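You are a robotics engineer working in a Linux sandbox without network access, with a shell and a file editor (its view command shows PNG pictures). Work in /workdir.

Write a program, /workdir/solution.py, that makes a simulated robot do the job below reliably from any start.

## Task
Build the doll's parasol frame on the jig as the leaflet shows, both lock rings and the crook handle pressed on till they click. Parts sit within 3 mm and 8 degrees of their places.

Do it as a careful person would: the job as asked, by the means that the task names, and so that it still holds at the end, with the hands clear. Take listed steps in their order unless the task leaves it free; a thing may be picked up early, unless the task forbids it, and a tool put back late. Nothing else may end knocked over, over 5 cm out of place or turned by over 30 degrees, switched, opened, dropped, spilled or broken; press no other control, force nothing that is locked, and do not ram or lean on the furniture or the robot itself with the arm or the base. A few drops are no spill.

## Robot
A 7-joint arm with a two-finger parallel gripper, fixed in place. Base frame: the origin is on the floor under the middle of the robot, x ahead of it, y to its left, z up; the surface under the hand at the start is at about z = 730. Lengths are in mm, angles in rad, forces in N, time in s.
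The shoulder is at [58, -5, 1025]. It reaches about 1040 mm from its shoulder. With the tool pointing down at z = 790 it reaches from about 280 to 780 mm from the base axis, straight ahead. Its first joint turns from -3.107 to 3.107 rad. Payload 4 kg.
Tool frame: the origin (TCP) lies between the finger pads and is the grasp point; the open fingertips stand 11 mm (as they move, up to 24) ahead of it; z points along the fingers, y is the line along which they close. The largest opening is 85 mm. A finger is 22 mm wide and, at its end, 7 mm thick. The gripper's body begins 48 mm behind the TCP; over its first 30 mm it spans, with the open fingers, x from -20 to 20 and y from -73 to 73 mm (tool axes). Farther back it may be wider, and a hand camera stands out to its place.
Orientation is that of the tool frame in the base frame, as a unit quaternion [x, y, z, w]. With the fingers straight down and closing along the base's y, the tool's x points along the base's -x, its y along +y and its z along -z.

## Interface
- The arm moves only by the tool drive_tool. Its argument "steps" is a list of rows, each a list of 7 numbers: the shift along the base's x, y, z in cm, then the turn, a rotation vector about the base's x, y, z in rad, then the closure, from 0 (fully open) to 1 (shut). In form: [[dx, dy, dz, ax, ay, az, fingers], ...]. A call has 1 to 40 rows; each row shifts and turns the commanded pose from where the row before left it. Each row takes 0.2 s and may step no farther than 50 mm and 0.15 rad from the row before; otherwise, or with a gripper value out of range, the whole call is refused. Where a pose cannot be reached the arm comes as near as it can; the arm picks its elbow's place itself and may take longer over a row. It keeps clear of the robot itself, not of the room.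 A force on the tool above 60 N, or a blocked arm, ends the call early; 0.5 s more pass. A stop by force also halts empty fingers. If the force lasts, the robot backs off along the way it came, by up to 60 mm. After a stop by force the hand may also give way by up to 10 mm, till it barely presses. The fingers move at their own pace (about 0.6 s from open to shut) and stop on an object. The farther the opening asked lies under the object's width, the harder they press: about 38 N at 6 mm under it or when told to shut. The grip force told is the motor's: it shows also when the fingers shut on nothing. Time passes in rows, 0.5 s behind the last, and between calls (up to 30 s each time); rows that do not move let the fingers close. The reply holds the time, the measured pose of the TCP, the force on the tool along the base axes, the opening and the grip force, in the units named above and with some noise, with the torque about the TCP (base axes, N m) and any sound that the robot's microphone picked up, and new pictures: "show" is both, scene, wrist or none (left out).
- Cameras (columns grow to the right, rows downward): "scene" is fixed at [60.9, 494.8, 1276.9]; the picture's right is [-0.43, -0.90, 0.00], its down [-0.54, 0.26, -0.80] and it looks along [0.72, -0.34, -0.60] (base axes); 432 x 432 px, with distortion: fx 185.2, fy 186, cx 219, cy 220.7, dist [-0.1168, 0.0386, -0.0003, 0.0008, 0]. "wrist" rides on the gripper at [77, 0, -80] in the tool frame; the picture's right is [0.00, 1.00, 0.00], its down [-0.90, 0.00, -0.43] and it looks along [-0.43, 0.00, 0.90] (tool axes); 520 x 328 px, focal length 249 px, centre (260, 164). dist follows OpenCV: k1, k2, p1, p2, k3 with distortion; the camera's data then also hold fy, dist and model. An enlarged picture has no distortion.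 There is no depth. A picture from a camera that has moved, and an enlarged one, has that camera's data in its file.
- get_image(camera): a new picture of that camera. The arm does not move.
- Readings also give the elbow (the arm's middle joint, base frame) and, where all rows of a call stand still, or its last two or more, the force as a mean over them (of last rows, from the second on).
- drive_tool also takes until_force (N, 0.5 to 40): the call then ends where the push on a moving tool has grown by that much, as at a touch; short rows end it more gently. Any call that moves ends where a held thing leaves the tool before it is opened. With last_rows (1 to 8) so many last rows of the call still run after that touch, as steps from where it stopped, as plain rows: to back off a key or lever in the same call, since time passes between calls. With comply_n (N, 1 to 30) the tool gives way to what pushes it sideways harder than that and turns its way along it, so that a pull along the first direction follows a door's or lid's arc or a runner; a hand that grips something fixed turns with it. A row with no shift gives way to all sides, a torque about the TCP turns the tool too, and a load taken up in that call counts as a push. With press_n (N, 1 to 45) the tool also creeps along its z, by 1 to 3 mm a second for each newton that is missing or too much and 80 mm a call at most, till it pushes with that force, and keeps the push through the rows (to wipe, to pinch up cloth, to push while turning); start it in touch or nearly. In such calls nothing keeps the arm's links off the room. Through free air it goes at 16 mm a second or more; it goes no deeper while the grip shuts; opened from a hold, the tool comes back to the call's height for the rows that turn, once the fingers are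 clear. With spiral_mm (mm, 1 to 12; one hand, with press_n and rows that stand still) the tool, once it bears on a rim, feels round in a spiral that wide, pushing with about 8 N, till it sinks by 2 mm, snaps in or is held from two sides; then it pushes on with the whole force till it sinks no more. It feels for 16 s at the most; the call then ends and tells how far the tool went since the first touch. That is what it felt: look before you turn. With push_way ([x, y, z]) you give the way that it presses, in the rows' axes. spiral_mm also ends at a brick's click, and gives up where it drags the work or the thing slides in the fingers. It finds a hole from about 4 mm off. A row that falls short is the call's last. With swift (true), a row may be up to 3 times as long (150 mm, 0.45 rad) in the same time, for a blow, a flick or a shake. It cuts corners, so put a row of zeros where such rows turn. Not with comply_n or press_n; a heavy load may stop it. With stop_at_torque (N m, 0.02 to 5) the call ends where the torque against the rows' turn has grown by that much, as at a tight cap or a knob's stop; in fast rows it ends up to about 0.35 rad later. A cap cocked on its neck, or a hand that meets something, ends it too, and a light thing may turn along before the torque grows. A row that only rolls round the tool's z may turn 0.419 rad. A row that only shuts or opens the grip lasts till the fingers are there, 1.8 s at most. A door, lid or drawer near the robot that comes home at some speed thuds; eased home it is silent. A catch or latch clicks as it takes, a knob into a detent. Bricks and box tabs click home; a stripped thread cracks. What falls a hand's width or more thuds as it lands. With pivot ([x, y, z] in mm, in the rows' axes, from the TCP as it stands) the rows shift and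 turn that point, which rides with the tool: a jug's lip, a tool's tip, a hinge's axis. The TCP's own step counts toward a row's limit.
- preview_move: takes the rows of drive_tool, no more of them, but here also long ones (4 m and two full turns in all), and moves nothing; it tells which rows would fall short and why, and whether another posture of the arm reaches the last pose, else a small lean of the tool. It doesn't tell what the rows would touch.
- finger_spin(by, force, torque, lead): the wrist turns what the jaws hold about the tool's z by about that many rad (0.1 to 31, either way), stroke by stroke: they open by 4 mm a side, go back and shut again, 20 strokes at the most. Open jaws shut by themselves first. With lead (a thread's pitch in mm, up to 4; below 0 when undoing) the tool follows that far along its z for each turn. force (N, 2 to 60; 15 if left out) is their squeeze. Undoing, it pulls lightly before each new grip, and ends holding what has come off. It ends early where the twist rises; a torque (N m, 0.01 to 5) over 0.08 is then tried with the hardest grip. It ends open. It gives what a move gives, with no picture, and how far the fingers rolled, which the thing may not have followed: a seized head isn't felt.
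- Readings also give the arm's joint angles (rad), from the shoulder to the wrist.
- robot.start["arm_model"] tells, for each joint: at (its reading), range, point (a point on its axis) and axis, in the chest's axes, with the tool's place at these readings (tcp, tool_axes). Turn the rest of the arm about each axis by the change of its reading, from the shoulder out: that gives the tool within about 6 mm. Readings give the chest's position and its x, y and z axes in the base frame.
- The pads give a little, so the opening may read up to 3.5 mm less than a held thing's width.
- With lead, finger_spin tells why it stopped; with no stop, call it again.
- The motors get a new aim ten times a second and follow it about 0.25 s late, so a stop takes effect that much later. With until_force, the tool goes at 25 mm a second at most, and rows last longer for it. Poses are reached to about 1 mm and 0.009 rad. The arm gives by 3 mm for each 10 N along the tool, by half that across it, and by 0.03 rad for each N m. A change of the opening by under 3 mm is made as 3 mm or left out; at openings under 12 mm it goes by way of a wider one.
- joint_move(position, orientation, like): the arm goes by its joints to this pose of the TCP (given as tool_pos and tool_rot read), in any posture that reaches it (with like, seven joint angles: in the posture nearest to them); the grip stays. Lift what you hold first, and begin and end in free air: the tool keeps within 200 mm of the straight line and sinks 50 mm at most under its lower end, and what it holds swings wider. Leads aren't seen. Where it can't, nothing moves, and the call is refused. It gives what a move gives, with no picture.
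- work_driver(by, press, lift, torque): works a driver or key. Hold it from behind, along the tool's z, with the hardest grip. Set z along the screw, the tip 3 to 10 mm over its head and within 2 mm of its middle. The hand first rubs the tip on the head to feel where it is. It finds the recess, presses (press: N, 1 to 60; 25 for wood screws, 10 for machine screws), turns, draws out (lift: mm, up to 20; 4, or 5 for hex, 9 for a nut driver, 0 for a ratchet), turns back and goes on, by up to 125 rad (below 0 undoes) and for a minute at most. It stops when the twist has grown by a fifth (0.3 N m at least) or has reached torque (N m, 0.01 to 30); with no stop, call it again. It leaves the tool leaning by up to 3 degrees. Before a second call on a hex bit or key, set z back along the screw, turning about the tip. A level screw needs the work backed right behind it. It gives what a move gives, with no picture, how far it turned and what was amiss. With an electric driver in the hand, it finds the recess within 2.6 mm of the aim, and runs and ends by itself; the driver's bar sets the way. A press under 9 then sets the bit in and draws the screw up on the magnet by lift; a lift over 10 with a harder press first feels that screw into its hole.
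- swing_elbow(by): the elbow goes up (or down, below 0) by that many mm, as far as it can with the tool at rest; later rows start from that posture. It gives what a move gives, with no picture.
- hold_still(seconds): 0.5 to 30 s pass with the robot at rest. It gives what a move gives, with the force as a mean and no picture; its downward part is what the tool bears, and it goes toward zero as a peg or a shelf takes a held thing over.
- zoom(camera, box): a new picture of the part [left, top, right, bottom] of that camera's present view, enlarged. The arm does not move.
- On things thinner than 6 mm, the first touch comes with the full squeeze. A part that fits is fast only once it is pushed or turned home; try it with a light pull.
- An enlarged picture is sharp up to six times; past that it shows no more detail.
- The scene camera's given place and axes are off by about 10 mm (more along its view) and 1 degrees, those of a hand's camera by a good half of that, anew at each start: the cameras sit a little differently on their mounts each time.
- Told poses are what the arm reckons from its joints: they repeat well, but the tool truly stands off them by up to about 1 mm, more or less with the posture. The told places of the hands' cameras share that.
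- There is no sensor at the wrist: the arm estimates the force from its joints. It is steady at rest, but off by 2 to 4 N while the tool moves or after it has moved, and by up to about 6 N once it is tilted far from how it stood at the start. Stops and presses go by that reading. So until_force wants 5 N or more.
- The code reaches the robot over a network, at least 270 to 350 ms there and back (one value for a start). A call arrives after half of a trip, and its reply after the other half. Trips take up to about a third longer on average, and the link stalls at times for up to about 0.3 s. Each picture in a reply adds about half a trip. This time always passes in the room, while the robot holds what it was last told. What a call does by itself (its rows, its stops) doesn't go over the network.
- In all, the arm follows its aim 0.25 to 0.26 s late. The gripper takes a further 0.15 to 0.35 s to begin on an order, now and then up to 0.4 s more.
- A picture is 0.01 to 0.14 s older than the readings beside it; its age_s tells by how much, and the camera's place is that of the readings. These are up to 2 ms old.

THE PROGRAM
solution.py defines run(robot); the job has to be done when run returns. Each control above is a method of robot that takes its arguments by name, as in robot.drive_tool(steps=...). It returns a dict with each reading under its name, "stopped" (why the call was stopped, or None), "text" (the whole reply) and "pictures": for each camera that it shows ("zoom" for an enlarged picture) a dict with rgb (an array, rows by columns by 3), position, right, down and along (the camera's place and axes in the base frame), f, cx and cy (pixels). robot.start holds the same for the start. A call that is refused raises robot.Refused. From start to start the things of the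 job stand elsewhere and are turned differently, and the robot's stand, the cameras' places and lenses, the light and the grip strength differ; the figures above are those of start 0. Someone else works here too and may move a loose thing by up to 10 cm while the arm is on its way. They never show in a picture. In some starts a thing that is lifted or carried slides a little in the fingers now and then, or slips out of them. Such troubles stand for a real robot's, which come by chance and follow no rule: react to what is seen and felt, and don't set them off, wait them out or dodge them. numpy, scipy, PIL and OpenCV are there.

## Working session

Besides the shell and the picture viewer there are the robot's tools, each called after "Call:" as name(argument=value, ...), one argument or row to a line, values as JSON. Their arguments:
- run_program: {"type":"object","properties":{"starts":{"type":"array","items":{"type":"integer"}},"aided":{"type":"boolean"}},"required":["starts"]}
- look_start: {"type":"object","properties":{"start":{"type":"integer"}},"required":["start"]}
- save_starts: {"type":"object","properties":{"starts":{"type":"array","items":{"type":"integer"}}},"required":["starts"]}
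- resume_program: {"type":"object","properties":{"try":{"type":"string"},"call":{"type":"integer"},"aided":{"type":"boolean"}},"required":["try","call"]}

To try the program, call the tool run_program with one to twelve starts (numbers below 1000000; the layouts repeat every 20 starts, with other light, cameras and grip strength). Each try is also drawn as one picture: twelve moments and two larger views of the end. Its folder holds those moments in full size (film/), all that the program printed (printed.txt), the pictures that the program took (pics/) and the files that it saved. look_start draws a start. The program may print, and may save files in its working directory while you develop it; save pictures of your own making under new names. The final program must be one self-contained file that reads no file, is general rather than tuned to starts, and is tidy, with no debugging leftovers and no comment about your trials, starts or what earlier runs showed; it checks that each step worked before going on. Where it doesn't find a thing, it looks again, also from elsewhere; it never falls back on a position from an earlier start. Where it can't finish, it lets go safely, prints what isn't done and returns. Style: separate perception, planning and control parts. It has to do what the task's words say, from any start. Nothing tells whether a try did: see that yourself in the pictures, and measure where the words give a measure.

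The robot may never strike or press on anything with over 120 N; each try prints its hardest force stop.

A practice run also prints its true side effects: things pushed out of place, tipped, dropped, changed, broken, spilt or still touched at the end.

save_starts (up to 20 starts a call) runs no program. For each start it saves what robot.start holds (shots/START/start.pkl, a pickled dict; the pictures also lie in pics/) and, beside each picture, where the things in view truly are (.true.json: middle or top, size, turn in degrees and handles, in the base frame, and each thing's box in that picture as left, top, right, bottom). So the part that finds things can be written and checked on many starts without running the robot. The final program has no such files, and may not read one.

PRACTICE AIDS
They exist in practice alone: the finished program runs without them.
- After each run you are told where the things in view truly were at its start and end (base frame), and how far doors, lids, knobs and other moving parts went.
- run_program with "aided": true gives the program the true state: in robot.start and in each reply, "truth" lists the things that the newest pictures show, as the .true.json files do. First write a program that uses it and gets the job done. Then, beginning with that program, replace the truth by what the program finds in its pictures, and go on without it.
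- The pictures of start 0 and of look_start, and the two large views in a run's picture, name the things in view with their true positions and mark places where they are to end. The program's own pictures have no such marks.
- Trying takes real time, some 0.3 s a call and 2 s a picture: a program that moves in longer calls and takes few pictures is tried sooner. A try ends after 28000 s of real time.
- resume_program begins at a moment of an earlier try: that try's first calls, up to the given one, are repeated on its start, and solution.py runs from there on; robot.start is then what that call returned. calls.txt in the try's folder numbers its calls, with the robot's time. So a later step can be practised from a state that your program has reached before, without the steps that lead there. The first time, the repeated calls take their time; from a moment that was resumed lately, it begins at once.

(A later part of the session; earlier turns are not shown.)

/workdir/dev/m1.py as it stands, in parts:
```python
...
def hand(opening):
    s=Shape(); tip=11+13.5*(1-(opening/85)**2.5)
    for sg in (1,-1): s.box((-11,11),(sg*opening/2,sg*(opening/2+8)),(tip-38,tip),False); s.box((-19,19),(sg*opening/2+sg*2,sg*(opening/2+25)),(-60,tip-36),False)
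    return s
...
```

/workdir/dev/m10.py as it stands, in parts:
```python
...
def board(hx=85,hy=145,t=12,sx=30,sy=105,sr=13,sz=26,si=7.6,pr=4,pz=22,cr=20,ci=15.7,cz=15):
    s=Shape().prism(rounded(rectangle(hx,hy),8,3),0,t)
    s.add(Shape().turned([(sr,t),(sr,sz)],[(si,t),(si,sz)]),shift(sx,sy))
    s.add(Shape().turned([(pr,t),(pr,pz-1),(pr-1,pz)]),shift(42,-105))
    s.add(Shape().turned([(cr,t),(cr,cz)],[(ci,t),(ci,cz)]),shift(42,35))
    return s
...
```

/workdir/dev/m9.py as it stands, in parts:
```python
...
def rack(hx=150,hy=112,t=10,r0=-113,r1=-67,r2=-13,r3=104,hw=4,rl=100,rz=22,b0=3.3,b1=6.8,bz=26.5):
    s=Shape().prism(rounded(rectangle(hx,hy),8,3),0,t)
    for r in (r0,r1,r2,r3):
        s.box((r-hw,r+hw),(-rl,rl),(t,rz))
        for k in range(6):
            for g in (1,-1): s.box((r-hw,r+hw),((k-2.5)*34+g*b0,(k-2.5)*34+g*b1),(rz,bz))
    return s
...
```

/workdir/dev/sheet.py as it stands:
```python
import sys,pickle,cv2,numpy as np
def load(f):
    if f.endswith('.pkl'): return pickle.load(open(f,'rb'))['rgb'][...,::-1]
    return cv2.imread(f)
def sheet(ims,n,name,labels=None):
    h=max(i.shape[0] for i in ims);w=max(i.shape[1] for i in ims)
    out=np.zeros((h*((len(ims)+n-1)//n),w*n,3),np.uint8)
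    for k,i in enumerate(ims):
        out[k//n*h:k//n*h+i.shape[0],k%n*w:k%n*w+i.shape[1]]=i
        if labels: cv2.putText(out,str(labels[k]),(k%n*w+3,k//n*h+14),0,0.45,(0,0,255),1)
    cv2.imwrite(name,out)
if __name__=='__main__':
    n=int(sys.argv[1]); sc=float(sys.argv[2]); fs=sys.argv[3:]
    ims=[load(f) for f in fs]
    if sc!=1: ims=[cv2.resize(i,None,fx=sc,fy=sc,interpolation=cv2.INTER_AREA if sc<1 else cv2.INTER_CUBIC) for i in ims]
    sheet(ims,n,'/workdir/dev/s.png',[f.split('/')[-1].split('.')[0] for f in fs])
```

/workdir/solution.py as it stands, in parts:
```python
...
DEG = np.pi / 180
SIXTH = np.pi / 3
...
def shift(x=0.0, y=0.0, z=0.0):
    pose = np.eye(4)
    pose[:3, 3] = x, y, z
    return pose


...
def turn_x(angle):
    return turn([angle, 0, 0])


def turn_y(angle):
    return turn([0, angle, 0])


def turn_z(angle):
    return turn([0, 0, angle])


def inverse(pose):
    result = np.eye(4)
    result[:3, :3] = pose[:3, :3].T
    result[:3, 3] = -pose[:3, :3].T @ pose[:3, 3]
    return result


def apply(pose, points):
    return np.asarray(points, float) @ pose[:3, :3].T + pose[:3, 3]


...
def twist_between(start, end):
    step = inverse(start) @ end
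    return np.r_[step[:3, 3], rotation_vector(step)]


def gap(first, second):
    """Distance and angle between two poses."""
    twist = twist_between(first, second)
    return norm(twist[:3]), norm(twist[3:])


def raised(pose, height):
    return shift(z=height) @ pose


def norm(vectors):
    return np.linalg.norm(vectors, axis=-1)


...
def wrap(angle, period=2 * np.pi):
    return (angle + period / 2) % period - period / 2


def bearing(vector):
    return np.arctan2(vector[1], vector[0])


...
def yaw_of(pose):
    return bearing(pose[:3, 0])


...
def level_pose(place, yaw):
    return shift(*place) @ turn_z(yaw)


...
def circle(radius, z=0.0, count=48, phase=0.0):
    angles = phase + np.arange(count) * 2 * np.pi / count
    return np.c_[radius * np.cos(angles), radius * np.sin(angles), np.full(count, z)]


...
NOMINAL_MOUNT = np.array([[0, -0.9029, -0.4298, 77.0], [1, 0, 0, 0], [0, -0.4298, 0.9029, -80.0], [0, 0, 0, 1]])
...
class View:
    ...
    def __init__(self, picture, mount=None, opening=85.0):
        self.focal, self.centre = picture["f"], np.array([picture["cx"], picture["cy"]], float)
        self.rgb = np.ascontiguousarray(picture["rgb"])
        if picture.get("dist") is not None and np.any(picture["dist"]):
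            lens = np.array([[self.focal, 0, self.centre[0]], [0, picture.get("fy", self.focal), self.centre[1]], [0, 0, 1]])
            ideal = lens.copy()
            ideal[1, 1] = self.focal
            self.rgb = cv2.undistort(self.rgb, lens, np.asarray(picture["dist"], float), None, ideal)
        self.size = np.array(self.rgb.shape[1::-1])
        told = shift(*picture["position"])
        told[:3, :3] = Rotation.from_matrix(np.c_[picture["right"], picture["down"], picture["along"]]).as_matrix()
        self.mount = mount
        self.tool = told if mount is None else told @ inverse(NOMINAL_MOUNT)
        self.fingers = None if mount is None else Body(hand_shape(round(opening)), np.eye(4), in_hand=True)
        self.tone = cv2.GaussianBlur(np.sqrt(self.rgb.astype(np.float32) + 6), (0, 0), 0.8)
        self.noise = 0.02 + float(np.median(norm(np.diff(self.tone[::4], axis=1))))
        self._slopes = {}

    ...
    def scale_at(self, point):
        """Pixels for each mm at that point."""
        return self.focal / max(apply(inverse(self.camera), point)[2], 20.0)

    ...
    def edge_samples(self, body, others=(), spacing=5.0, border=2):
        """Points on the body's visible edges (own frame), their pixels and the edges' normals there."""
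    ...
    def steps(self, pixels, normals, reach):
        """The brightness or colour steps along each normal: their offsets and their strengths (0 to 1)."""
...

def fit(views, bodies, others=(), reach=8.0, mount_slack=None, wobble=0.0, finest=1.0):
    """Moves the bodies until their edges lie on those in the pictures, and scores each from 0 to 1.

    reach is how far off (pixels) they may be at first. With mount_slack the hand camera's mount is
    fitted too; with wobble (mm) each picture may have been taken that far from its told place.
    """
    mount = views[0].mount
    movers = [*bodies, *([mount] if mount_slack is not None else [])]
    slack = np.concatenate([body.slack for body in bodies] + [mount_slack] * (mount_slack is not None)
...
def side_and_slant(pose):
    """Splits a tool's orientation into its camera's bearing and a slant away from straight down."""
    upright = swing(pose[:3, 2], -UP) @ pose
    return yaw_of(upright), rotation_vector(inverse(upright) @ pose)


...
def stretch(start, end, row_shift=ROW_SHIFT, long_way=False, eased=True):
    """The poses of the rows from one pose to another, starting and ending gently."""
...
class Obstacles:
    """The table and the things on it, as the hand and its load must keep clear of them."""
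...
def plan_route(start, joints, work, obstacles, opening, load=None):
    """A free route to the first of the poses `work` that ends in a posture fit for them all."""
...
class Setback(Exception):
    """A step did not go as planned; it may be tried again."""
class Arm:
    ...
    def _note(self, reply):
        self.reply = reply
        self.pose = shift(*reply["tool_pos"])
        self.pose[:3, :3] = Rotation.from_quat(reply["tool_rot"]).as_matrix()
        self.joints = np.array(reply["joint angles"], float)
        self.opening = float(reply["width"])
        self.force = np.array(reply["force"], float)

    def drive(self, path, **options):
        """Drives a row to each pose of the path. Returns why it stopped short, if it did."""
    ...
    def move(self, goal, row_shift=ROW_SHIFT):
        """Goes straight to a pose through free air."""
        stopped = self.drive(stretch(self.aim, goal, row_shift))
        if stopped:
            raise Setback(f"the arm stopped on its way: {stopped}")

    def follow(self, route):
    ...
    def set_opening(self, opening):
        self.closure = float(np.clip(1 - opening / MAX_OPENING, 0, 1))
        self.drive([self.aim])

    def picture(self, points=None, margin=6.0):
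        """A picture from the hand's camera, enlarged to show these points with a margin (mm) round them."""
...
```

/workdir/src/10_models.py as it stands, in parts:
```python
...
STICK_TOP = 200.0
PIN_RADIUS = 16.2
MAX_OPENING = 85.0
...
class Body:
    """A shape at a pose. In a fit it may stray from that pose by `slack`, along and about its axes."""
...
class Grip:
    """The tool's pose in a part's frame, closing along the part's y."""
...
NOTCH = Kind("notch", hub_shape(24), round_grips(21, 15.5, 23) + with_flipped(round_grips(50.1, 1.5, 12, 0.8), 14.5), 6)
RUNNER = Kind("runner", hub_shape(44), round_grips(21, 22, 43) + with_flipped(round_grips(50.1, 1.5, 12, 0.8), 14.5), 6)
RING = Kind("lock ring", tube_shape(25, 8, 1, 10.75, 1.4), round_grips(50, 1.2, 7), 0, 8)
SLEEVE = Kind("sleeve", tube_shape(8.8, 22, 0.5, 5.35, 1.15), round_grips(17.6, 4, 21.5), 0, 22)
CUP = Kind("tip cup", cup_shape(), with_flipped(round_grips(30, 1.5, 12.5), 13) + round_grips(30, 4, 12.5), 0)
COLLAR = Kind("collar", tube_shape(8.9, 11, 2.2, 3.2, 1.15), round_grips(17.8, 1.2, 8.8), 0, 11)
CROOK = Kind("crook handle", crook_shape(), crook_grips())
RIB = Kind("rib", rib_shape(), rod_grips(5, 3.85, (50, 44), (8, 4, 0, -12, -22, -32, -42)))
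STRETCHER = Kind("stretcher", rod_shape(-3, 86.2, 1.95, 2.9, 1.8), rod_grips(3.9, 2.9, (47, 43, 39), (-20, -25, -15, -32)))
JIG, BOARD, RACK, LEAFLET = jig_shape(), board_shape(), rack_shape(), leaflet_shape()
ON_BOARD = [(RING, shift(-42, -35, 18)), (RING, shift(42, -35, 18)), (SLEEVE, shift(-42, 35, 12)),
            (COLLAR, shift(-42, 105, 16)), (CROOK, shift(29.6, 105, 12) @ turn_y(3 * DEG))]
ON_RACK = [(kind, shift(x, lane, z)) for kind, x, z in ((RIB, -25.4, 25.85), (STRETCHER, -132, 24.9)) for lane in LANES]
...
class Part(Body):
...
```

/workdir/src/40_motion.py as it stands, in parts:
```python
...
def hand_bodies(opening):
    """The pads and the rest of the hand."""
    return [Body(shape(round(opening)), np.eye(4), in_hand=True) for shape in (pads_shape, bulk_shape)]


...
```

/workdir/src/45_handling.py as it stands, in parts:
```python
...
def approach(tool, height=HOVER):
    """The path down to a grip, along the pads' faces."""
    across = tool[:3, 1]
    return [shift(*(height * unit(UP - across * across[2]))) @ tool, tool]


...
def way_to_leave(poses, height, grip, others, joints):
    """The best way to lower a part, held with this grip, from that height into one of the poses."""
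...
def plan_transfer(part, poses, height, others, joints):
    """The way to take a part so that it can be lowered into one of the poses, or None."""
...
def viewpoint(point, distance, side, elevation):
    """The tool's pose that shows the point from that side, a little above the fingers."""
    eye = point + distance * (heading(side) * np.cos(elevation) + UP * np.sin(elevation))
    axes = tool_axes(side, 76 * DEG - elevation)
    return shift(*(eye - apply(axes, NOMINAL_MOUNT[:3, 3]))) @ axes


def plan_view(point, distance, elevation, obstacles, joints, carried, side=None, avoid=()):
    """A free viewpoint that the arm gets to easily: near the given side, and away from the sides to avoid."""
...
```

```bash
cd /workdir; cat > src/60_job.py <<'EOF'


# ======================================================================================
# Control: the builder's skills
# ======================================================================================

LYING_SLACK = np.array([2, 2, 0.3, 0.004, 0.004, 0.08])
HELD_SLACK = np.array([2, 0.4, 2, 0.008, 0.08, 0.01])
SEATED_SLACK = np.array([1, 1, 1.5, 0.02, 0.02, 0.06])
LOCAL_SLACK = np.array([0.5, 0.5, 0.3, 0, 0, 0])
SEEN = 0.4


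def slack_for(kind, slack):
    """Round parts show no turn about their axis."""
    return slack * [1, 1, 1, 1, 1, kind.turns > 0]


@dataclass
class Step:
    """A part's place on the jig: how high above it the part is lined up, where its way down is tight,
    and the force with which it must be pressed home."""
    kind: Kind
    place: np.ndarray
    height: float
    tight: tuple = ()
    press: float = 0.0


class Builder:
    def __init__(self, robot):
        self.arm = Arm(robot)
        self.jig = self.board = self.rack = self.leaflet = None
        self.parts = []

    @property
    def held(self):
        return next((part for part in self.parts if part.in_hand), None)

    def things(self, without=None):
        bodies = [self.jig, self.board, self.rack, self.leaflet, *self.parts]
        return [body for body in bodies if body is not None and body is not without and not body.in_hand]

    def carried(self):
        return hand_bodies(MAX_OPENING * (1 - self.arm.closure) if self.held is None else self.grip.width) \
            + [self.held] * (self.held is not None)

    def travel(self, work):
        route = plan_route(self.arm.aim, self.arm.joints, work, Obstacles(self.things()), self.carried())
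        if route is None:
            raise Setback("there is no free route")
        self.arm.follow(route)

    def look(self, points, distance, elevation, side=None, avoid=(), margin=6.0):
        """Goes to see the points from a free viewpoint."""
        points = np.atleast_2d(points)
        middle = (points.min(0) + points.max(0)) / 2
        pose = plan_view(middle, distance, elevation, Obstacles(self.things()), self.arm.joints, self.carried(), side, avoid)
        if pose is None:
            raise Setback("there is no free viewpoint")
        self.travel([pose])
        return self.arm.picture(points, margin)

    def calibrate(self):
        """Finds the jig's exact pose, and how the camera truly sits on the hand."""
        views, centre = [], apply(self.jig.pose, [0, 0, 110])
        for turned, distance, elevation in ((-2, 200, 52), (-0.9, 290, 62), (0.4, 190, 72), (1.9, 200, 48)):
            views.append(self.look(centre, distance, elevation * DEG, bearing(centre) + turned, margin=200))
        self.jig.slack = (5, 5, 0, 0, 0, 0.03)
        fit(views, [self.jig], reach=12, mount_slack=[5, 5, 5, 0.01, 0.01, 0.01], wobble=0.4)

    def lower(self, tool, tight=(), force=8.0, past=2.0):
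        """Goes straight down past a tool pose until it feels a touch. Returns how high above the pose it ended."""
        top = self.arm.aim[2, 3] - tool[2, 3]
        self.arm.drive([raised(tool, top)])
        heights = [top]
        while heights[-1] > -past:
            slow = any(-2 < heights[-1] - level < 6 for level in (*tight, 0))
            heights.append(max(heights[-1] - (1.3 if slow else 5), -past))
        self.arm.drive([raised(tool, height) for height in heights[1:]], until_force=force)
        return self.arm.pose[2, 3] - tool[2, 3]

    def take(self, part, way):
        arm, grip = self.arm, way.grip
        arm.closure = 1 - grip.opening / MAX_OPENING
        self.travel(way.path)
        part.pose, part.slack = way.pose, slack_for(part.kind, LYING_SLACK)
        view = arm.picture(apply(part.pose, part.shape.corners))
        fit([view], [part], self.things(), 3 * view.scale_at(part.middle))
        if part.score < SEEN:
            raise Setback(f"the {part.kind.name} isn't where it was")
        hover, tool = approach(part.pose @ grip.pose)
        arm.drive([hover])
        if arm.drive(stretch(hover, tool, 5, eased=False) + [tool], until_force=8):
            raise Setback(f"the hand touched something on its way to the {part.kind.name}")
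        arm.set_opening(0)
        if abs(arm.opening - grip.width + 1) > 3:
            raise Setback(f"the fingers missed the {part.kind.name}")
        part.pose, part.in_hand, self.grip = inverse(grip.pose), True, grip
        arm.drive(stretch(arm.aim, raised(arm.aim, HOVER), 10))

    def sight(self, part, points):
        """Measures how the part sits in the hand, and where the jig stands as the arm now reckons."""
        jig = Body(JIG, self.jig.pose, LOCAL_SLACK)
        view = self.arm.picture(np.vstack([apply(self.arm.aim @ part.pose, part.shape.corners), points]), 4)
        part.slack = slack_for(part.kind, HELD_SLACK) + [0, 0, 0, 0, 0, 0.1 * (part.kind.turns > 1)]
        fit([view], [part, jig], self.things(self.jig), 2 * view.scale_at(view.tool[:3, 3]))
        return jig.pose @ inverse(self.jig.pose)

    def put(self, part, step, goal):
        arm = self.arm
        grip = Grip(inverse(part.pose), self.grip.width, 0)
        way = way_to_leave([goal @ twin for twin in part.kind.twins], step.height, grip, Obstacles(self.things()), arm.joints)
        if way is None:
            raise Setback(f"the {part.kind.name} sits badly in the hand")
        self.travel(way.path)
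        marks = apply(self.jig.pose, circle(6, STICK_TOP - 12, 4) if part.kind.turns != 1 or part.kind is CROOK else circle(140, 40, 6))
        offset = self.sight(part, marks)
        tool = offset @ way.pose @ inverse(part.pose)
        above = self.lower(tool, step.tight, step.press or 8.0, 2 + step.press / 3)
        print(part.kind.name, "ended", round(above, 1))
        if above > 2:
            raise Setback(f"the {part.kind.name} is stuck")
        arm.drive([tool])
        arm.set_opening(grip.opening)
        part.pose, part.in_hand, part.placed = way.pose, False, True
        arm.move(raised(tool, HOVER), 15)
        view = arm.picture(apply(part.pose, part.shape.corners))
        part.pose, part.slack = offset @ part.pose, slack_for(part.kind, SEATED_SLACK)
        fit([view], [part], self.things(), 2 * view.scale_at(part.middle))
        part.pose = inverse(offset) @ part.pose

    def goal_of(self, step):
        """The step's place in the base frame; a rod's pin follows its hub's slot."""
        goal = self.jig.pose @ step.place
        if step.kind not in (RIB, STRETCHER):
            return goal
        hub = next(part for part in self.parts if part.kind is (NOTCH if step.kind is RIB else RUNNER))
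        aside = PIN_RADIUS * wrap(yaw_of(hub.pose) - yaw_of(goal), SIXTH)
        return goal @ shift(y=aside) @ turn_z(-aside / (118 if step.kind is RIB else 84))

    def build(self, step):
        goal = self.goal_of(step)
        part = min((part for part in self.parts if part.kind is step.kind and not part.placed), key=lambda p: norm(p.middle[:2]))
        poses = [goal @ twin for twin in part.kind.twins]
        way = plan_transfer(part, poses, step.height, Obstacles(self.things(part)), self.arm.joints)
        if way is None:
            lanes = [self.rack.pose @ place for kind, place in ON_RACK if kind is part.kind]
            lanes = [lane for lane in lanes if all(gap(lane, other.pose)[0] > 20 for other in self.parts)]
            lanes = sorted(lanes, key=lambda lane: norm(lane[:2, 3]))[:1]
            way = plan_transfer(part, lanes, 22, Obstacles(self.things(part)), self.arm.joints)
            if way is None:
                print("no way for", part.kind.name)
                return
            self.take(part, way)
            way = way_to_leave(lanes, 22, way.grip, Obstacles(self.things()), self.arm.joints)
            self.travel(way.path)
            self.lower(way.path[1])
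            self.arm.drive([way.path[1]])
            self.arm.set_opening(way.grip.opening)
            part.pose, part.in_hand = way.pose, False
            self.arm.move(raised(way.path[1], HOVER), 15)
            way = plan_transfer(part, poses, step.height, Obstacles(self.things(part)), self.arm.joints)
        self.take(part, way)
        self.put(part, step, goal)


# ======================================================================================
# The job
# ======================================================================================

def on_stick(kind, z, tight=(), press=0.0, gap_above=7.0):
    return Step(kind, shift(z=z), STICK_TOP + gap_above - z, tuple(level - z for level in tight), press)


def spokes(kind, z, slope):
    return [Step(kind, turn_z(k * SIXTH) @ shift(PIN_RADIUS, 0, z) @ turn_y(slope), 22.0, (7,)) for k in range(6)]


LEAFLET_STEPS = [
    on_stick(NOTCH, 34, (200, 170)),
    *spokes(RIB, 44.5, 0.3 * DEG),
    on_stick(RING, 48.5, (58,), 30),
    on_stick(SLEEVE, 58, (200, 170)),
    on_stick(RUNNER, 80, (200, 170)),
    *spokes(STRETCHER, 90.5, 28 * DEG),
    on_stick(RING, 94.5, (124,), 30),
    on_stick(CUP, 160, (190,)),
    on_stick(COLLAR, 173, (200,), gap_above=14),
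    on_stick(CROOK, 184, (200,), 30, 20),
]
EOF
cat > dev/hooks.py <<'EOF'


# ---------------- dev hooks ----------------
import pickle, time, re
np.set_printoptions(precision=2, suppress=True, linewidth=200)
_log = open('log.txt', 'a', buffering=1)
def dlog(*a): print(*a, file=_log)
class Spy:
    def __init__(s, robot): s._r = robot; s.n = 0; s.t = 0
    def __getattr__(s, name):
        f = getattr(s._r, name)
        if name in ('start', 'Refused'): return f
        def g(**kw):
            r = f(**kw); s.n += 1
            if 'tool_pos' in r:
                known = ('time', 'tool_pos', 'tool_rot', 'force', 'moment', 'width', 'gripper_force', 'joint angles', 'elbow', 'chest')
                extra = [l for l in r['text'].split('\n') if l and not l.startswith(known) and not l.startswith('truth')]
                st = kw.get('steps'); s.t = r['time']
                dlog('  #%d %.1fs %s%s %s pos %s F %s w %.1f %s %s' % (s.n, r['time'], name, len(st) if st else '', {k: v for k, v in kw.items() if k not in ('steps', 'position', 'orientation', 'like')} or '', np.array(r['tool_pos']), np.array(r['force']), r['width'], r['stopped'] or '', ' | '.join(extra)[:300]))
            return r
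        return g
_fit = fit; _nfit = [0]
def _name(b):
    if getattr(b, 'kind', None): return b.kind.name.replace(' ', '')
    return {id(JIG): 'jig', id(BOARD): 'board', id(RACK): 'rack', id(LEAFLET): 'leaflet'}.get(id(b.shape), 'body')
def _draw(v, bodies, others):
    im = (255 * (v.rgb[..., ::-1] / 255.) ** 0.75).astype(np.uint8).copy()
    for b in bodies:
        pts, px, n = v.edge_samples(b, [*bodies, *others], 4)
        if not len(pts): continue
        w, s = v.steps(px, n, 3); ok = (s * np.exp(-0.5 * w ** 2)).max(1) > 0.3
        for p, o in zip(np.round(px).astype(int), ok): im[p[1], p[0]] = (0, 255, 0) if o else (255, 0, 255)
    return im
def fit(views, bodies, others=(), *a, **kw):
    import sys
    caller = sys._getframe(1).f_code.co_name
    before = [b.pose for b in bodies]; out = _fit(views, bodies, others, *a, **kw)
    if caller in QUIET: return out
    _nfit[0] += 1
    for b, p in zip(bodies, before):
        dlog('fit%d %s %s%s score %.2f d %s spread %s' % (_nfit[0], caller, _name(b), '(held)' * b.in_hand, b.score, twist_between(p, b.pose) * [1, 1, 1, 57.3, 57.3, 57.3], b.spread * [1, 1, 1, 57.3, 57.3, 57.3]))
    if kw.get('mount_slack') is not None: dlog('  mount', twist_between(NOMINAL_MOUNT, views[0].mount.pose) * [1, 1, 1, 57.3, 57.3, 57.3], 'wobble', out[:, :3].ravel())
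    for k, v in enumerate(views):
        if len(views) > 1 or True: cv2.imwrite('f%03d%s_%s_%s.jpg' % (_nfit[0], 'abcdefghijklmnop'[k] if len(views) > 1 else '', caller, _name(bodies[0])), _draw(v, bodies, others), [1, 92])
    return out
QUIET = ('best_match', 'match_part')
_picture = Arm.picture; _npic = [0]
def _pic(self, *a, **kw):
    aim = self.aim; v = _picture(self, *a, **kw); _npic[0] += 1
    dlog('  pic%d #%d zoom %.1f view-aim %s view-pose %s q %s' % (_npic[0], self.robot.n, v.focal / 249.1, v.tool[:3, 3] - aim[:3, 3], v.tool[:3, 3] - self.pose[:3, 3], self.joints))
    B = BUILDER[0]
    state = [(_name(b), b.pose, b.in_hand, getattr(b, 'placed', False)) for b in [B.jig, B.board, B.rack, B.leaflet, *B.parts] if b is not None]
    cam = v.tool @ NOMINAL_MOUNT
    pickle.dump(dict(png=cv2.imencode('.png', v.rgb)[1], f=v.focal, cx=v.centre[0], cy=v.centre[1], position=cam[:3, 3], right=cam[:3, 0], down=cam[:3, 1], along=cam[:3, 2], width=self.opening, mount=self.mount.pose, state=state, call=self.robot.n), open('v%03d.pkl' % _npic[0], 'wb'))
    return v
Arm.picture = _pic
BUILDER = [None]
_init = Builder.__init__
def _binit(self, robot):
    BUILDER[0] = self; _init(self, Spy(robot))
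Builder.__init__ = _binit
EOF
cat > dev/run10.py <<'EOF'
def run(robot):
    B=Builder(robot)
    B.jig=Body(JIG,level_pose([552,170,730],-np.pi/2)); B.board=Body(BOARD,level_pose([546.5,-114.5,730],-np.pi/2)); B.rack=Body(RACK,level_pose([543.5,494.9,730],-6.4*DEG))
    B.leaflet=Body(LEAFLET,level_pose([783,-67,730],11.6*DEG))
    P=lambda k,p: Part(k.shape,p,kind=k)
    B.parts=[P(k,B.board.pose@p) for k,p in ON_BOARD]+[P(k,B.rack.pose@p) for k,p in ON_RACK]+[P(NOTCH,B.board.pose@shift(-42,-105,12)),P(RUNNER,level_pose([532.5,-240,730],-85*DEG)),P(CUP,level_pose([729.5,-116,743],0)@turn_x(np.pi))]
    B.calibrate()
    for step in LEAFLET_STEPS:
        dlog('==',step.kind.name)
        try: B.build(step)
        except Setback as e:
            print(e); dlog('SETBACK',e); B.arm.picture(); return
EOF
cat > build.sh <<'EOF'
#!/bin/bash
# build.sh [extra dev files]  -> solution.py
cd /workdir; cat src/*.py "$@" > solution.py; python3 -c "import ast;ast.parse(open('solution.py').read())" && wc -l solution.py
EOF
chmod +x build.sh; sed -i 's/^PIN_RADIUS = 16.2/PIN_RADIUS = 16.1/' src/10_models.py; ./build.sh dev/hooks.py dev/run10.py
```

```text
1447 solution.py
```

Call:
run_program(
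  starts=[10],
  aided=true,
)

```text
start 10: the program crashed; ended at 334 s after 156 calls; force stops 0; side effects: frame spacer is still touched; picture: runs/011_start10/film.png
truly, at the start (base frame, mm): short black notch middle [442.0, -73.0, 754.0], turned -90.0 degrees; yellow stop sleeve middle [582.0, -73.0, 753.0], turned -90.0 degrees; tall green runner middle [533.0, -241.0, 752.0], turned -85.0 degrees; gold tip cup middle [730.0, -117.0, 736.0], turned 156.0 degrees; red collar middle [652.0, -73.0, 751.0], turned -90.0 degrees; long bamboo rib middle [601.0, 573.0, 760.0], turned -7.0 degrees; red stretcher middle [463.0, 589.0, 755.0], turned -7.0 degrees; long bamboo rib middle [597.0, 540.0, 760.0], turned -7.0 degrees; red stretcher middle [460.0, 555.0, 755.0], turned -7.0 degrees; long bamboo rib middle [593.0, 506.0, 760.0], turned -7.0 degrees; red stretcher middle [456.0, 522.0, 755.0], turned -7.0 degrees; long bamboo rib middle [590.0, 472.0, 760.0], turned -7.0 degrees; red stretcher middle [452.0, 488.0, 755.0], turned -7.0 degrees; long bamboo rib middle [586.0, 438.0, 760.0], turned -7.0 degrees; red stretcher middle [448.0, 454.0, 755.0], turned -7.0 degrees; long bamboo rib middle [582.0, 405.0, 760.0], turned -7.0 degrees
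truly, at the end (base frame, mm): short black notch middle [552.0, 170.0, 776.0], turned -30.0 degrees; yellow stop sleeve middle [552.0, 171.0, 948.0], turned -45.0 degrees; tall green runner middle [533.0, -241.0, 752.0], turned -85.0 degrees; gold tip cup middle [730.0, -117.0, 736.0], turned 156.0 degrees; long bamboo rib middle [474.0, 125.0, 778.0], turned -150.0 degrees; red stretcher middle [463.0, 589.0, 755.0], turned -7.0 degrees; long bamboo rib middle [474.0, 215.0, 778.0], turned 150.0 degrees; red stretcher middle [460.0, 555.0, 755.0], turned -7.0 degrees; long bamboo rib middle [551.0, 260.0, 778.0], turned 90.0 degrees; red stretcher middle [456.0, 522.0, 755.0], turned -7.0 degrees; long bamboo rib middle [630.0, 215.0, 778.0], turned 30.0 degrees; red stretcher middle [452.0, 488.0, 755.0], turned -7.0 degrees; long bamboo rib middle [630.0, 126.0, 778.0], turned -30.0 degrees; red stretcher middle [448.0, 454.0, 755.0], turned -7.0 degrees; long bamboo rib middle [551.0, 81.0, 778.0], turned -90.0 degrees; red stretcher middle [444.0, 420.0, 755.0], turned -7.0 degrees
notch ended -0.1
rib ended 0.1
rib ended -0.1
rib ended 0.8
rib ended 0.5
rib ended 0.1
rib ended 0.1
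lock ring ended -0.1
Traceback (most recent call last):
  File "solution.py", line 1445, in run
    try: B.build(step)
         ~~~~~~~^^^^^^
  File "solution.py", line 1348, in build
    self.put(part, step, goal)
    ~~~~~~~~^^^^^^^^^^^^^^^^^^
  File "solution.py", line 1303, in put
    above = self.lower(tool, step.tight, step.press or 8.0, 2 + step.press / 3)
  File "solution.py", line 1258, in lower
    self.arm.drive([raised(tool, top)])
    ~~~~~~~~~~~~~~^^^^^^^^^^^^^^^^^^^^^
  File "solution.py", line 1127, in drive
    self._note(self.robot.drive_tool(steps=rows, **options))
               ~~~~~~~~~~~~~~~~~~~~~^^^^^^^^^^^^^^^^^^^^^^^
  File "solution.py", line 1388, in g
    r = f(**kw); s.n += 1
Refused: row 1 steps farther than a row can; nothing moved
```

```bash
cd /workdir/runs/011_start10; sed -n '1,62p' log.txt | cut -c1-260; echo ...; tail -42 log.txt | cut -c1-330
```

```text
  #1 8.8s drive_tool39  pos [547.8 150.2 954.8] F [-0.5 -1.  -1.6] w 85.1  joints allow a turn about the tool's z of: [1.571, -5.934]
  pic1 #2 zoom 1.0 view-aim [ 0.5   0.57 -0.65] view-pose [-0.54  0.81  0.39] q [ 0.02  0.47 -0.07  1.66 -0.46  0.93 -1.64]
  #3 12.3s drive_tool10  pos [ 582.5  140.9 1036.7] F [-0.8 -0.5 -1.4] w 85.1  joints allow a turn about the tool's z of: [2.269, -4.538]
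  pic2 #4 zoom 1.2 view-aim [ 0.42  1.19 -0.43] view-pose [-0.33  0.53 -0.07] q [ 0.08  0.7  -0.18  0.91 -0.09  1.67 -1.01]
  #5 16.6s drive_tool14  pos [556.2 172.5 948.4] F [ 0.8 -0.8 -1.7] w 85.1  joints allow a turn about the tool's z of: [3.665, -3.142]
  pic3 #6 zoom 1.0 view-aim [0.32 0.33 0.36] view-pose [-0.61  1.1   0.74] q [ 0.24  0.87 -0.41  0.95  0.38  1.7   0.21]
  #7 20.6s drive_tool12  pos [537.2 193.9 954. ] F [ 0.5  0.6 -0.3] w 85.1  joints allow a turn about the tool's z of: [5.585, -2.269]
  pic4 #8 zoom 1.0 view-aim [-0.41 -0.13 -0.38] view-pose [ 0.25  0.46 -0.24] q [ 0.32  0.68 -0.61  1.44  0.85  1.4   0.97]
fit1 calibrate jig score 0.77 d [-0.75 -0.55  0.    0.    0.   -0.16] spread [0.24 0.24 0.   0.   0.   0.31]
  mount [-2.64 -3.85  0.62  0.21 -0.2  -0.14] wobble [-0.06  0.04 -0.02  0.09 -0.06  0.09 -0.03 -0.07 -0.02 -0.02  0.06 -0.05]
== notch
  #9 28.3s drive_tool21  pos [448.7 -70.  820.9] F [ 1.2 -0.2 -1.4] w 33.6  joints allow a turn about the tool's z of: [4.538, -3.316]
  pic5 #10 zoom 3.7 view-aim [ 0.66 -0.56  0.04] view-pose [-0.13  0.64  0.69] q [-0.07  0.92 -0.2   1.44  0.41  1.45  0.23]
fit2 take notch score 0.83 d [-0.06  0.09  0.07 -0.07 -0.02 -0.09] spread [0.11 0.03 0.07 0.09 0.1  0.08]
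  #11 30.2s drive_tool1  pos [447.9 -69.3 821.7] F [ 1.9 -0.7 -1.6] w 33.2  joints allow a turn about the tool's z of: [4.538, -3.316]
  #12 32.9s drive_tool9 {'until_force': 8} pos [447.8 -68.7 783.4] F [ 0.8  0.2 -1.8] w 33.2  joints allow a turn about the tool's z of: [4.538, -3.316]
  #13 34.4s drive_tool1  pos [447.9 -68.8 783.8] F [ 0.7  0.1 -1.1] w 20.7  mean force: [0.65, 0.13, -1.39] | joints allow a turn about the tool's z of: [4.538, -3.316]
  #14 36.5s drive_tool6  pos [447.8 -69.  822.1] F [-0.5  0.5 -2. ] w 20.7  joints allow a turn about the tool's z of: [4.538, -3.316]
  #15 41.2s drive_tool16  pos [551.9 178.3 978.3] F [ 0.8  0.2 -2.3] w 20.7  joints allow a turn about the tool's z of: [4.887, -2.443]
  pic6 #16 zoom 3.5 view-aim [ 0.03  0.83 -0.16] view-pose [-0.39  0.67  0.09] q [ 0.47  0.88 -0.41  0.99  0.77  1.83  0.75]
fit3 sight notch(held) score 0.80 d [-0.33  0.09 -0.2   0.29  0.02 -0.07] spread [0.11 0.03 0.04 0.08 0.1  0.1 ]
fit3 sight jig score 0.76 d [-0.27  0.19 -0.15  0.    0.    0.  ] spread [0.33 0.02 0.17 0.   0.   0.  ]
  #17 43.1s drive_tool1  pos [551.7 178.3 978.5] F [ 0.9 -0.5 -1.2] w 20.7  joints allow a turn about the tool's z of: [4.887, -2.443]
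  #18 52.1s drive_tool40 {'until_force': 8.0} pos [551.4 177.9 808.2] F [ 2.3  0.6 -0.4] w 20.7  joints allow a turn about the tool's z of: [4.712, -2.618]
  #19 53.7s drive_tool4 {'until_force': 8.0} pos [551.7 177.7 805.5] F [ 0.6 -0.4  2.8] w 20.7  joints allow a turn about the tool's z of: [4.712, -2.618]
  #20 54.8s drive_tool1  pos [551.7 177.7 805.5] F [ 1.4 -0.3  0.1] w 20.7  joints allow a turn about the tool's z of: [4.712, -2.618]
  #21 56.3s drive_tool1  pos [551.7 177.7 805.5] F [ 1.3 -0.3 -0.1] w 32.9  mean force: [1.28, -0.21, -0.08] | joints allow a turn about the tool's z of: [4.712, -2.618]
  #22 58.2s drive_tool5  pos [551.  178.4 844.2] F [ 0.3  1.  -2. ] w 32.9  joints allow a turn about the tool's z of: [4.712, -2.618]
  pic7 #23 zoom 3.7 view-aim [-0.42  0.28  0.76] view-pose [0.12 0.6  0.16] q [ 0.47  1.02 -0.39  1.16  0.8   1.58  0.57]
fit4 put notch score 0.84 d [-0.42 -0.22  0.21 -0.04 -0.07  0.12] spread [0.12 0.03 0.08 0.1  0.11 0.09]
== rib
  #24 61.9s drive_tool6  pos [ 550.9  177.8 1020.2] F [ 2.   0.9 -2. ] w 16.7  joints allow a turn about the tool's z of: [4.189, -2.269]
  #25 67.4s joint_move  pos [ 525.1  379.8 1019.9] F [ 0.5 -0.2 -0.4] w 16.7  
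  #26 69.7s drive_tool7  pos [562.  407.4 812.3] F [-0.1  0.5 -1.4] w 16.7  joints allow a turn about the tool's z of: [2.618, -4.014]
  pic8 #27 zoom 1.4 view-aim [-0.55  0.59  0.63] view-pose [-0.57  0.48  0.25] q [ 0.63  1.11 -0.01  0.76 -0.09  1.37 -0.73]
fit5 take rib score 0.85 d [-2.02  0.06 -0.06 -0.08 -0.03 -0.26] spread [0.31 0.09 0.28 0.2  0.21 0.06]
  #28 71.4s drive_tool1  pos [560.  406.8 811.4] F [-0.2 -0.2 -0.4] w 16.7  joints allow a turn about the tool's z of: [2.618, -4.189]
  #29 74.2s drive_tool9 {'until_force': 8} pos [559.8 406.7 773.9] F [ 0.1  1.4 -1.1] w 16.7  joints allow a turn about the tool's z of: [2.618, -4.189]
  #30 75.6s drive_tool1  pos [559.9 406.7 774.2] F [ 0.   1.3 -1. ] w 4.8  mean force: [0.07, 1.28, -1.07] | joints allow a turn about the tool's z of: [2.618, -4.189]
  #31 77.7s drive_tool6  pos [559.9 407.  812.1] F [-0.2  0.4 -2.7] w 4.8  joints allow a turn about the tool's z of: [2.618, -4.189]
  #32 84.2s drive_tool25  pos [551.3 100.2 813.9] F [-1.1 -0.3 -1. ] w 4.8  joints allow a turn about the tool's z of: [2.094, -5.585]
  pic9 #33 zoom 1.0 view-aim [-0.46  0.17  0.39] view-pose [-0.48  0.99  0.78] q [ 0.26  0.71  0.24  1.67 -0.42  0.81 -1.36]
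fit6 sight rib(held) score 0.86 d [ 0.18  0.16 -1.82 -0.08 -0.62 -0.2 ] spread [0.62 0.13 0.68 0.32 0.48 0.07]
fit6 sight jig score 0.80 d [-0.38 -0.05  0.24  0.    0.    0.  ] spread [0.07 0.07 0.11 0.   0.   0.  ]
  #34 86.0s drive_tool1  pos [551.2 100.5 814.6] F [-1.1 -0.6 -0.9] w 4.8  joints allow a turn about the tool's z of: [2.094, -5.585]
  #35 89.3s drive_tool12 {'until_force': 8.0} pos [551.5 101.4 793.9] F [-0.2  2.3  1.4] w 4.8  joints allow a turn about the tool's z of: [2.269, -5.585]
  #36 90.4s drive_tool1  pos [551.2 101.3 794. ] F [ 0.4  2.6 -1. ] w 4.8  joints allow a turn about the tool's z of: [2.269, -5.585]
  #37 91.8s drive_tool1  pos [551.8 100.1 793.8] F [-0.4  0.6 -1.5] w 16.7  mean force: [-0.51, 1.54, -1.37] | joints allow a turn about the tool's z of: [2.269, -5.585]
  #38 93.7s drive_tool5  pos [551.1 100.4 832.2] F [-0.7 -0.2 -2.2] w 16.7  joints allow a turn about the tool's z of: [2.094, -5.585]
  pic10 #39 zoom 1.5 view-aim [-0.64 -0.14  0.08] view-pose [-0.51  0.81 -0.34] q [ 0.26  0.68  0.25  1.65 -0.41  0.85 -1.36]
fit7 put rib score 0.90 d [-0.93 -0.58  0.55 -0.03  0.23 -0.06] spread [0.51 0.09 0.8  0.38 0.57 0.06]
== rib
  #40 100.4s drive_tool24  pos [565.7 440.8 812. ] F [ 0.5  0.9 -2.1] w 16.7  joints allow a turn about the tool's z of: [2.443, -4.014]
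  pic11 #41 zoom 1.4 view-aim [-0.55  0.12  0.55] view-pose [-0.47  0.41  0.47] q [ 0.67  1.2  -0.02  0.56 -0.09  1.48 -0.77]
fit8 take rib score 0.83 d [-1.96 -0.14 -0.04 -0.08  0.03 -0.29] spread [0.34 0.09 0.28 0.2  0.21 0.05]
  #42 102.2s drive_tool1  pos [564.2 440.1 811.2] F [ 0.3  0.9 -1.7] w 16.7  joints allow a turn about the tool's z of: [2.443, -4.014]
  #43 104.9s drive_tool9 {'until_force': 8} pos [564.3 440.3 773.9] F [ 0.1  0.4 -2.4] w 16.7  joints allow a turn about the tool's z of: [2.443, -4.014]
  #44 106.5s drive_tool1  pos [564.5 440.3 774.2] F [-0.2  0.4 -2.7] w 4.8  mean force: [-0.12, 0.43, -2.73] | joints allow a turn about the tool's z of: [2.443, -4.014]
  #45 108.6s drive_tool6  pos [564.4 440.6 812. ] F [-0.5 -0.2 -3.4] w 4.8  joints allow a turn about the tool's z of: [2.443, -4.014]
  #46 114.3s drive_tool21  pos [612.6 135.3 814.2] F [ 0.9  0.1 -2.2] w 4.8  joints allow a turn about the tool's z of: [2.793, -4.363]
  pic12 #47 zoom 1.0 view-aim [ 0.02 -0.01  0.52] view-pose [-0.83  0.42  0.61] q [ 0.22  0.91  0.06  1.2  -0.15  1.15 -0.64]
fit9 sight rib(held) score 0.81 d [-0.9   0.15 -1.82 -0.17 -0.43 -0.25] spread [0.6  0.13 0.69 0.32 0.48 0.07]
...
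  #126 268.3s drive_tool33  pos [491.  135.1 814.9] F [ 0.9  1.2 -1.2] w 4.8  joints allow a turn about the tool's z of: [1.222, -6.283]
  pic26 #127 zoom 1.0 view-aim [-0.4   0.1   0.92] view-pose [-0.42  1.04  0.31] q [ 0.68  0.62  0.57  1.98 -0.69  0.59 -2.27]
fit23 sight rib(held) score 0.85 d [-1.29  0.19 -0.73  0.08  2.4  -0.2 ] spread [0.59 0.13 0.7  0.32 0.56 0.07]
fit23 sight jig score 0.78 d [-0.22  0.17  0.18  0.    0.    0.  ] spread [0.07 0.07 0.11 0.   0.   0.  ]
  #128 270.2s drive_tool1  pos [491.  135.6 815.3] F [ 0.4  0.7 -1.9] w 4.8  joints allow a turn about the tool's z of: [1.222, -6.283]
  #129 273.2s drive_tool11 {'until_force': 8.0} pos [492.4 135.4 795.6] F [0.6 1.6 1.8] w 4.8  joints allow a turn about the tool's z of: [1.222, -6.283]
  #130 274.3s drive_tool1  pos [492.3 135.4 795.8] F [ 1.3  1.8 -1.4] w 4.8  joints allow a turn about the tool's z of: [1.222, -6.283]
  #131 275.9s drive_tool1  pos [490.5 135.1 795.9] F [-0.4  1.  -2.1] w 16.7  mean force: [-0.01, 1.3, -1.76] | joints allow a turn about the tool's z of: [1.222, -6.283]
  #132 277.7s drive_tool5  pos [490.7 135.4 834. ] F [-1.4 -0.2 -0.7] w 16.7  joints allow a turn about the tool's z of: [1.222, -6.283]
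  pic27 #133 zoom 1.4 view-aim [-0.37  0.15  0.54] view-pose [-0.31  0.74  0.02] q [ 0.72  0.61  0.63  1.92 -0.62  0.7  -2.34]
fit24 put rib score 0.87 d [-1.08  0.52  0.93 -0.01  0.39 -0.37] spread [0.54 0.09 0.74 0.43 0.54 0.06]
== lock ring
  #134 283.2s drive_tool11  pos [511.5 -79.3 810.6] F [ 0.   1.7 -1.2] w 62.9  joints allow a turn about the tool's z of: [2.618, -5.061]
  pic28 #135 zoom 4.4 view-aim [-0.46 -0.48 -0.37] view-pose [-0.46  0.93 -0.3 ] q [-0.67  0.89 -0.22  1.56 -0.45  1.09 -0.78]
fit25 take lockring score 0.80 d [-0.86 -0.25  0.29 -0.1  -0.07  0.  ] spread [0.11 0.02 0.06 0.08 0.07 0.  ]
  #136 285.0s drive_tool1  pos [511.  -78.1 810.3] F [-1.   1.1 -1.3] w 62.9  joints allow a turn about the tool's z of: [2.618, -5.061]
  #137 287.7s drive_tool9 {'until_force': 8} pos [511.8 -78.4 773.3] F [-0.8  0.7 -0.4] w 62.9  joints allow a turn about the tool's z of: [2.793, -5.061]
  #138 289.8s drive_tool1  pos [512.  -78.3 773.6] F [-1.   0.4  1.4] w 49.6  mean force: [-0.7, 0.47, 0.02] | joints allow a turn about the tool's z of: [2.793, -5.061]
  #139 291.8s drive_tool6  pos [512.  -78.  811.1] F [ 0.   0.1 -1.2] w 49.6  joints allow a turn about the tool's z of: [2.618, -5.061]
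  #140 297.4s drive_tool18  pos [552.  164.3 961.7] F [-0.9  2.4 -0.7] w 49.6  joints allow a turn about the tool's z of: [1.92, -5.585]
  pic29 #141 zoom 4.3 view-aim [ 0.02 -0.04  0.31] view-pose [-0.54  1.02  0.29] q [-0.26  0.6  -0.32  1.56 -0.56  1.06 -1.29]
fit26 sight lockring(held) score 0.60 d [-0.38  0.08 -0.82  0.6  -0.06  0.  ] spread [0.13 0.03 0.04 0.06 0.05 0.  ]
fit26 sight jig score 0.84 d [-0.62 -0.13 -0.    0.    0.    0.  ] spread [0.34 0.02 0.3  0.   0.   0.  ]
  #142 299.2s drive_tool1  pos [551.9 164.1 961.7] F [-0.3  2.1 -0.5] w 49.6  joints allow a turn about the tool's z of: [1.92, -5.585]
  #143 308.1s drive_tool40 {'until_force': 30} pos [552.1 164.6 803.9] F [-5.7 -2.6 23.1] w 49.6  joints allow a turn about the tool's z of: [2.443, -5.585] | heard: snap
  #144 309.2s drive_tool1  pos [552.1 164.6 804.1] F [-0.6  0.3  1.2] w 49.6  joints allow a turn about the tool's z of: [2.269, -5.585]
  #145 310.7s drive_tool1  pos [552.1 164.6 804. ] F [-0.4  0.4  0. ] w 61.6  mean force: [-0.51, 0.43, 0.07] | joints allow a turn about the tool's z of: [2.269, -5.585]
  #146 312.6s drive_tool5  pos [551.9 164.6 842.1] F [-3.1  1.2 -1.1] w 61.6  joints allow a turn about the tool's z of: [2.269, -5.585]
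  pic30 #147 zoom 4.4 view-aim [0.43 0.01 0.41] view-pose [0.03 0.99 0.3 ] q [-0.27  0.81 -0.34  1.67 -0.6   0.82 -1.11]
fit27 put lockring score 0.74 d [ 0.02  0.28  0.51 -0.17 -0.08  0.  ] spread [0.11 0.02 0.07 0.08 0.08 0.  ]
== sleeve
  #148 319.3s drive_tool8  pos [579.7 -81.2 810.2] F [-0.3  1.2 -1.4] w 29.6  joints allow a turn about the tool's z of: [2.443, -5.236]
  pic31 #149 zoom 5.0 view-aim [-0.27 -0.15  0.1 ] view-pose [-0.4   1.33  0.05] q [-0.65  0.92 -0.23  1.51 -0.57  0.98 -0.96]
fit28 take sleeve score 0.74 d [ 0.13 -0.26  0.53 -0.1   0.23  0.  ] spread [0.12 0.03 0.07 0.1  0.11 0.  ]
  #150 321.0s drive_tool1  pos [579.7 -80.7 810.5] F [-0.3  1.2 -1.4] w 29.6  joints allow a turn about the tool's z of: [2.443, -5.236]
  #151 323.6s drive_tool9 {'until_force': 8} pos [579.5 -80.9 772.5] F [-0.6  1.9  0.1] w 29.6  joints allow a turn about the tool's z of: [2.443, -5.236]
  #152 325.5s drive_tool1  pos [579.5 -80.9 772.6] F [-0.6  1.9  0.1] w 17.3  mean force: [-0.61, 1.89, 0.02] | joints allow a turn about the tool's z of: [2.443, -5.236]
  #153 327.6s drive_tool6  pos [579.4 -80.9 811.3] F [-1.2  1.2 -2.9] w 17.3  joints allow a turn about the tool's z of: [2.443, -5.236]
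  #154 332.4s drive_tool14  pos [555.6 164.2 966.9] F [-1.3  0.5  0. ] w 17.3  joints allow a turn about the tool's z of: [2.269, -5.061]
  pic32 #155 zoom 3.5 view-aim [0.23 0.3  0.05] view-pose [-0.2   0.36  0.3 ] q [-0.18  0.82 -0.38  1.15 -0.33  1.5  -1.1 ]
fit29 sight sleeve(held) score 0.55 d [  0.38  -0.02  -1.81  -0.02 -10.46   0.  ] spread [0.18 0.06 0.02 0.18 0.14 0.  ]
fit29 sight jig score 0.68 d [-0.15 -0.08  0.03  0.    0.    0.  ] spread [0.29 0.18 0.15 0.   0.   0.  ]
```

View /workdir/runs/011_start10/film.png

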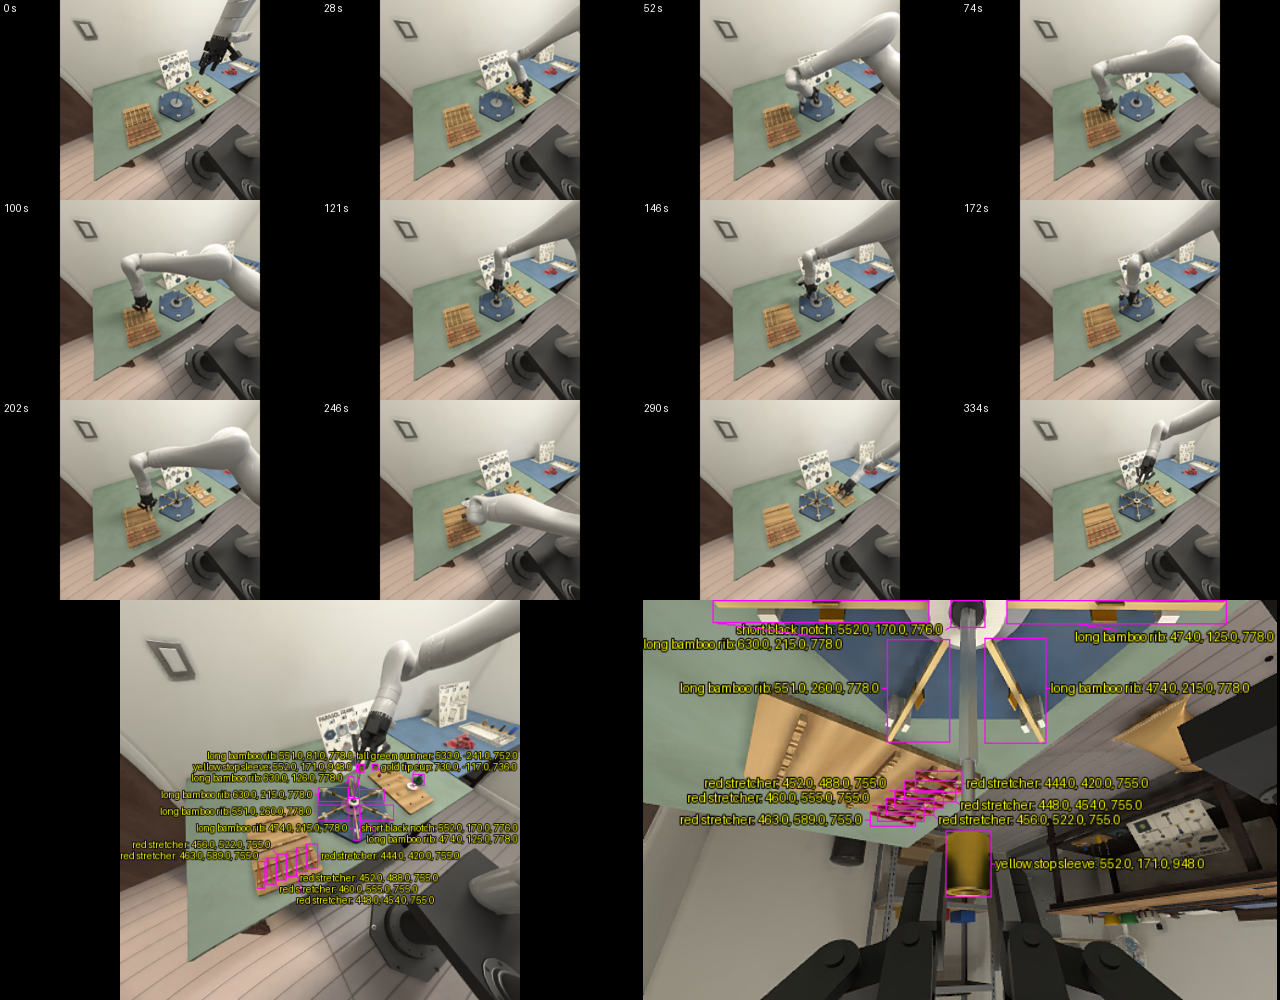

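```bash
cd /workdir; D=runs/011_start10; python3 dev/sheet.py 3 1 $D/f001a* $D/f002* $D/f003* $D/f004* $D/f005* $D/f006* $D/f007* $D/f025* $D/f026* $D/f027* $D/f028* $D/f029*; grep "^fit" $D/log.txt | grep rib | cut -c1-150
```

```text
fit5 take rib score 0.85 d [-2.02  0.06 -0.06 -0.08 -0.03 -0.26] spread [0.31 0.09 0.28 0.2  0.21 0.06]
fit6 sight rib(held) score 0.86 d [ 0.18  0.16 -1.82 -0.08 -0.62 -0.2 ] spread [0.62 0.13 0.68 0.32 0.48 0.07]
fit7 put rib score 0.90 d [-0.93 -0.58  0.55 -0.03  0.23 -0.06] spread [0.51 0.09 0.8  0.38 0.57 0.06]
fit8 take rib score 0.83 d [-1.96 -0.14 -0.04 -0.08  0.03 -0.29] spread [0.34 0.09 0.28 0.2  0.21 0.05]
fit9 sight rib(held) score 0.81 d [-0.9   0.15 -1.82 -0.17 -0.43 -0.25] spread [0.6  0.13 0.69 0.32 0.48 0.07]
fit10 put rib score 0.88 d [-0.76  0.5  -0.16  0.02  0.    0.18] spread [0.54 0.09 0.8  0.4  0.55 0.05]
fit11 take rib score 0.87 d [-1.8  -0.05 -0.05 -0.07  0.   -0.29] spread [0.31 0.09 0.28 0.2  0.21 0.06]
fit12 sight rib(held) score 0.83 d [-0.91 -0.11 -0.78  0.33  0.38 -0.05] spread [0.56 0.14 0.68 0.32 0.51 0.07]
fit13 put rib score 0.88 d [-0.78 -0.02  0.17  0.22  0.14 -0.2 ] spread [0.52 0.1  1.14 0.41 0.78 0.06]
fit14 take rib score 0.89 d [-1.44 -0.01 -0.07 -0.05  0.02 -0.26] spread [0.28 0.09 0.28 0.2  0.21 0.06]
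fit15 sight rib(held) score 0.84 d [ 0.33  0.2  -2.07  0.13 -0.99 -0.19] spread [0.54 0.13 0.69 0.32 0.53 0.07]
fit16 put rib score 0.90 d [-0.67  0.11 -0.07  0.23 -0.37  0.15] spread [0.5  0.09 0.85 0.4  0.63 0.06]
fit17 take rib score 0.91 d [-0.97  0.12 -0.12 -0.07 -0.02 -0.28] spread [0.25 0.09 0.28 0.21 0.22 0.06]
fit18 take rib score 0.87 d [-0.51  0.43 -0.01  0.05  0.02 -0.1 ] spread [0.33 0.08 0.28 0.2  0.21 0.05]
fit19 sight rib(held) score 0.85 d [-1.16  0.12 -1.03 -0.06  1.47 -0.18] spread [0.57 0.13 0.7  0.32 0.5  0.07]
fit20 put rib score 0.91 d [-0.74  0.05  0.64  0.22  0.11  0.01] spread [0.52 0.09 0.83 0.38 0.64 0.06]
fit21 take rib score 0.93 d [-1.2   0.25  0.04 -0.03  0.01 -0.2 ] spread [0.16 0.08 0.29 0.21 0.22 0.06]
fit22 take rib score 0.85 d [ 0.05 -0.93 -0.09 -0.06  0.04  0.01] spread [0.32 0.09 0.28 0.2  0.21 0.06]
fit23 sight rib(held) score 0.85 d [-1.29  0.19 -0.73  0.08  2.4  -0.2 ] spread [0.59 0.13 0.7  0.32 0.56 0.07]
fit24 put rib score 0.87 d [-1.08  0.52  0.93 -0.01  0.39 -0.37] spread [0.54 0.09 0.74 0.43 0.54 0.06]
```

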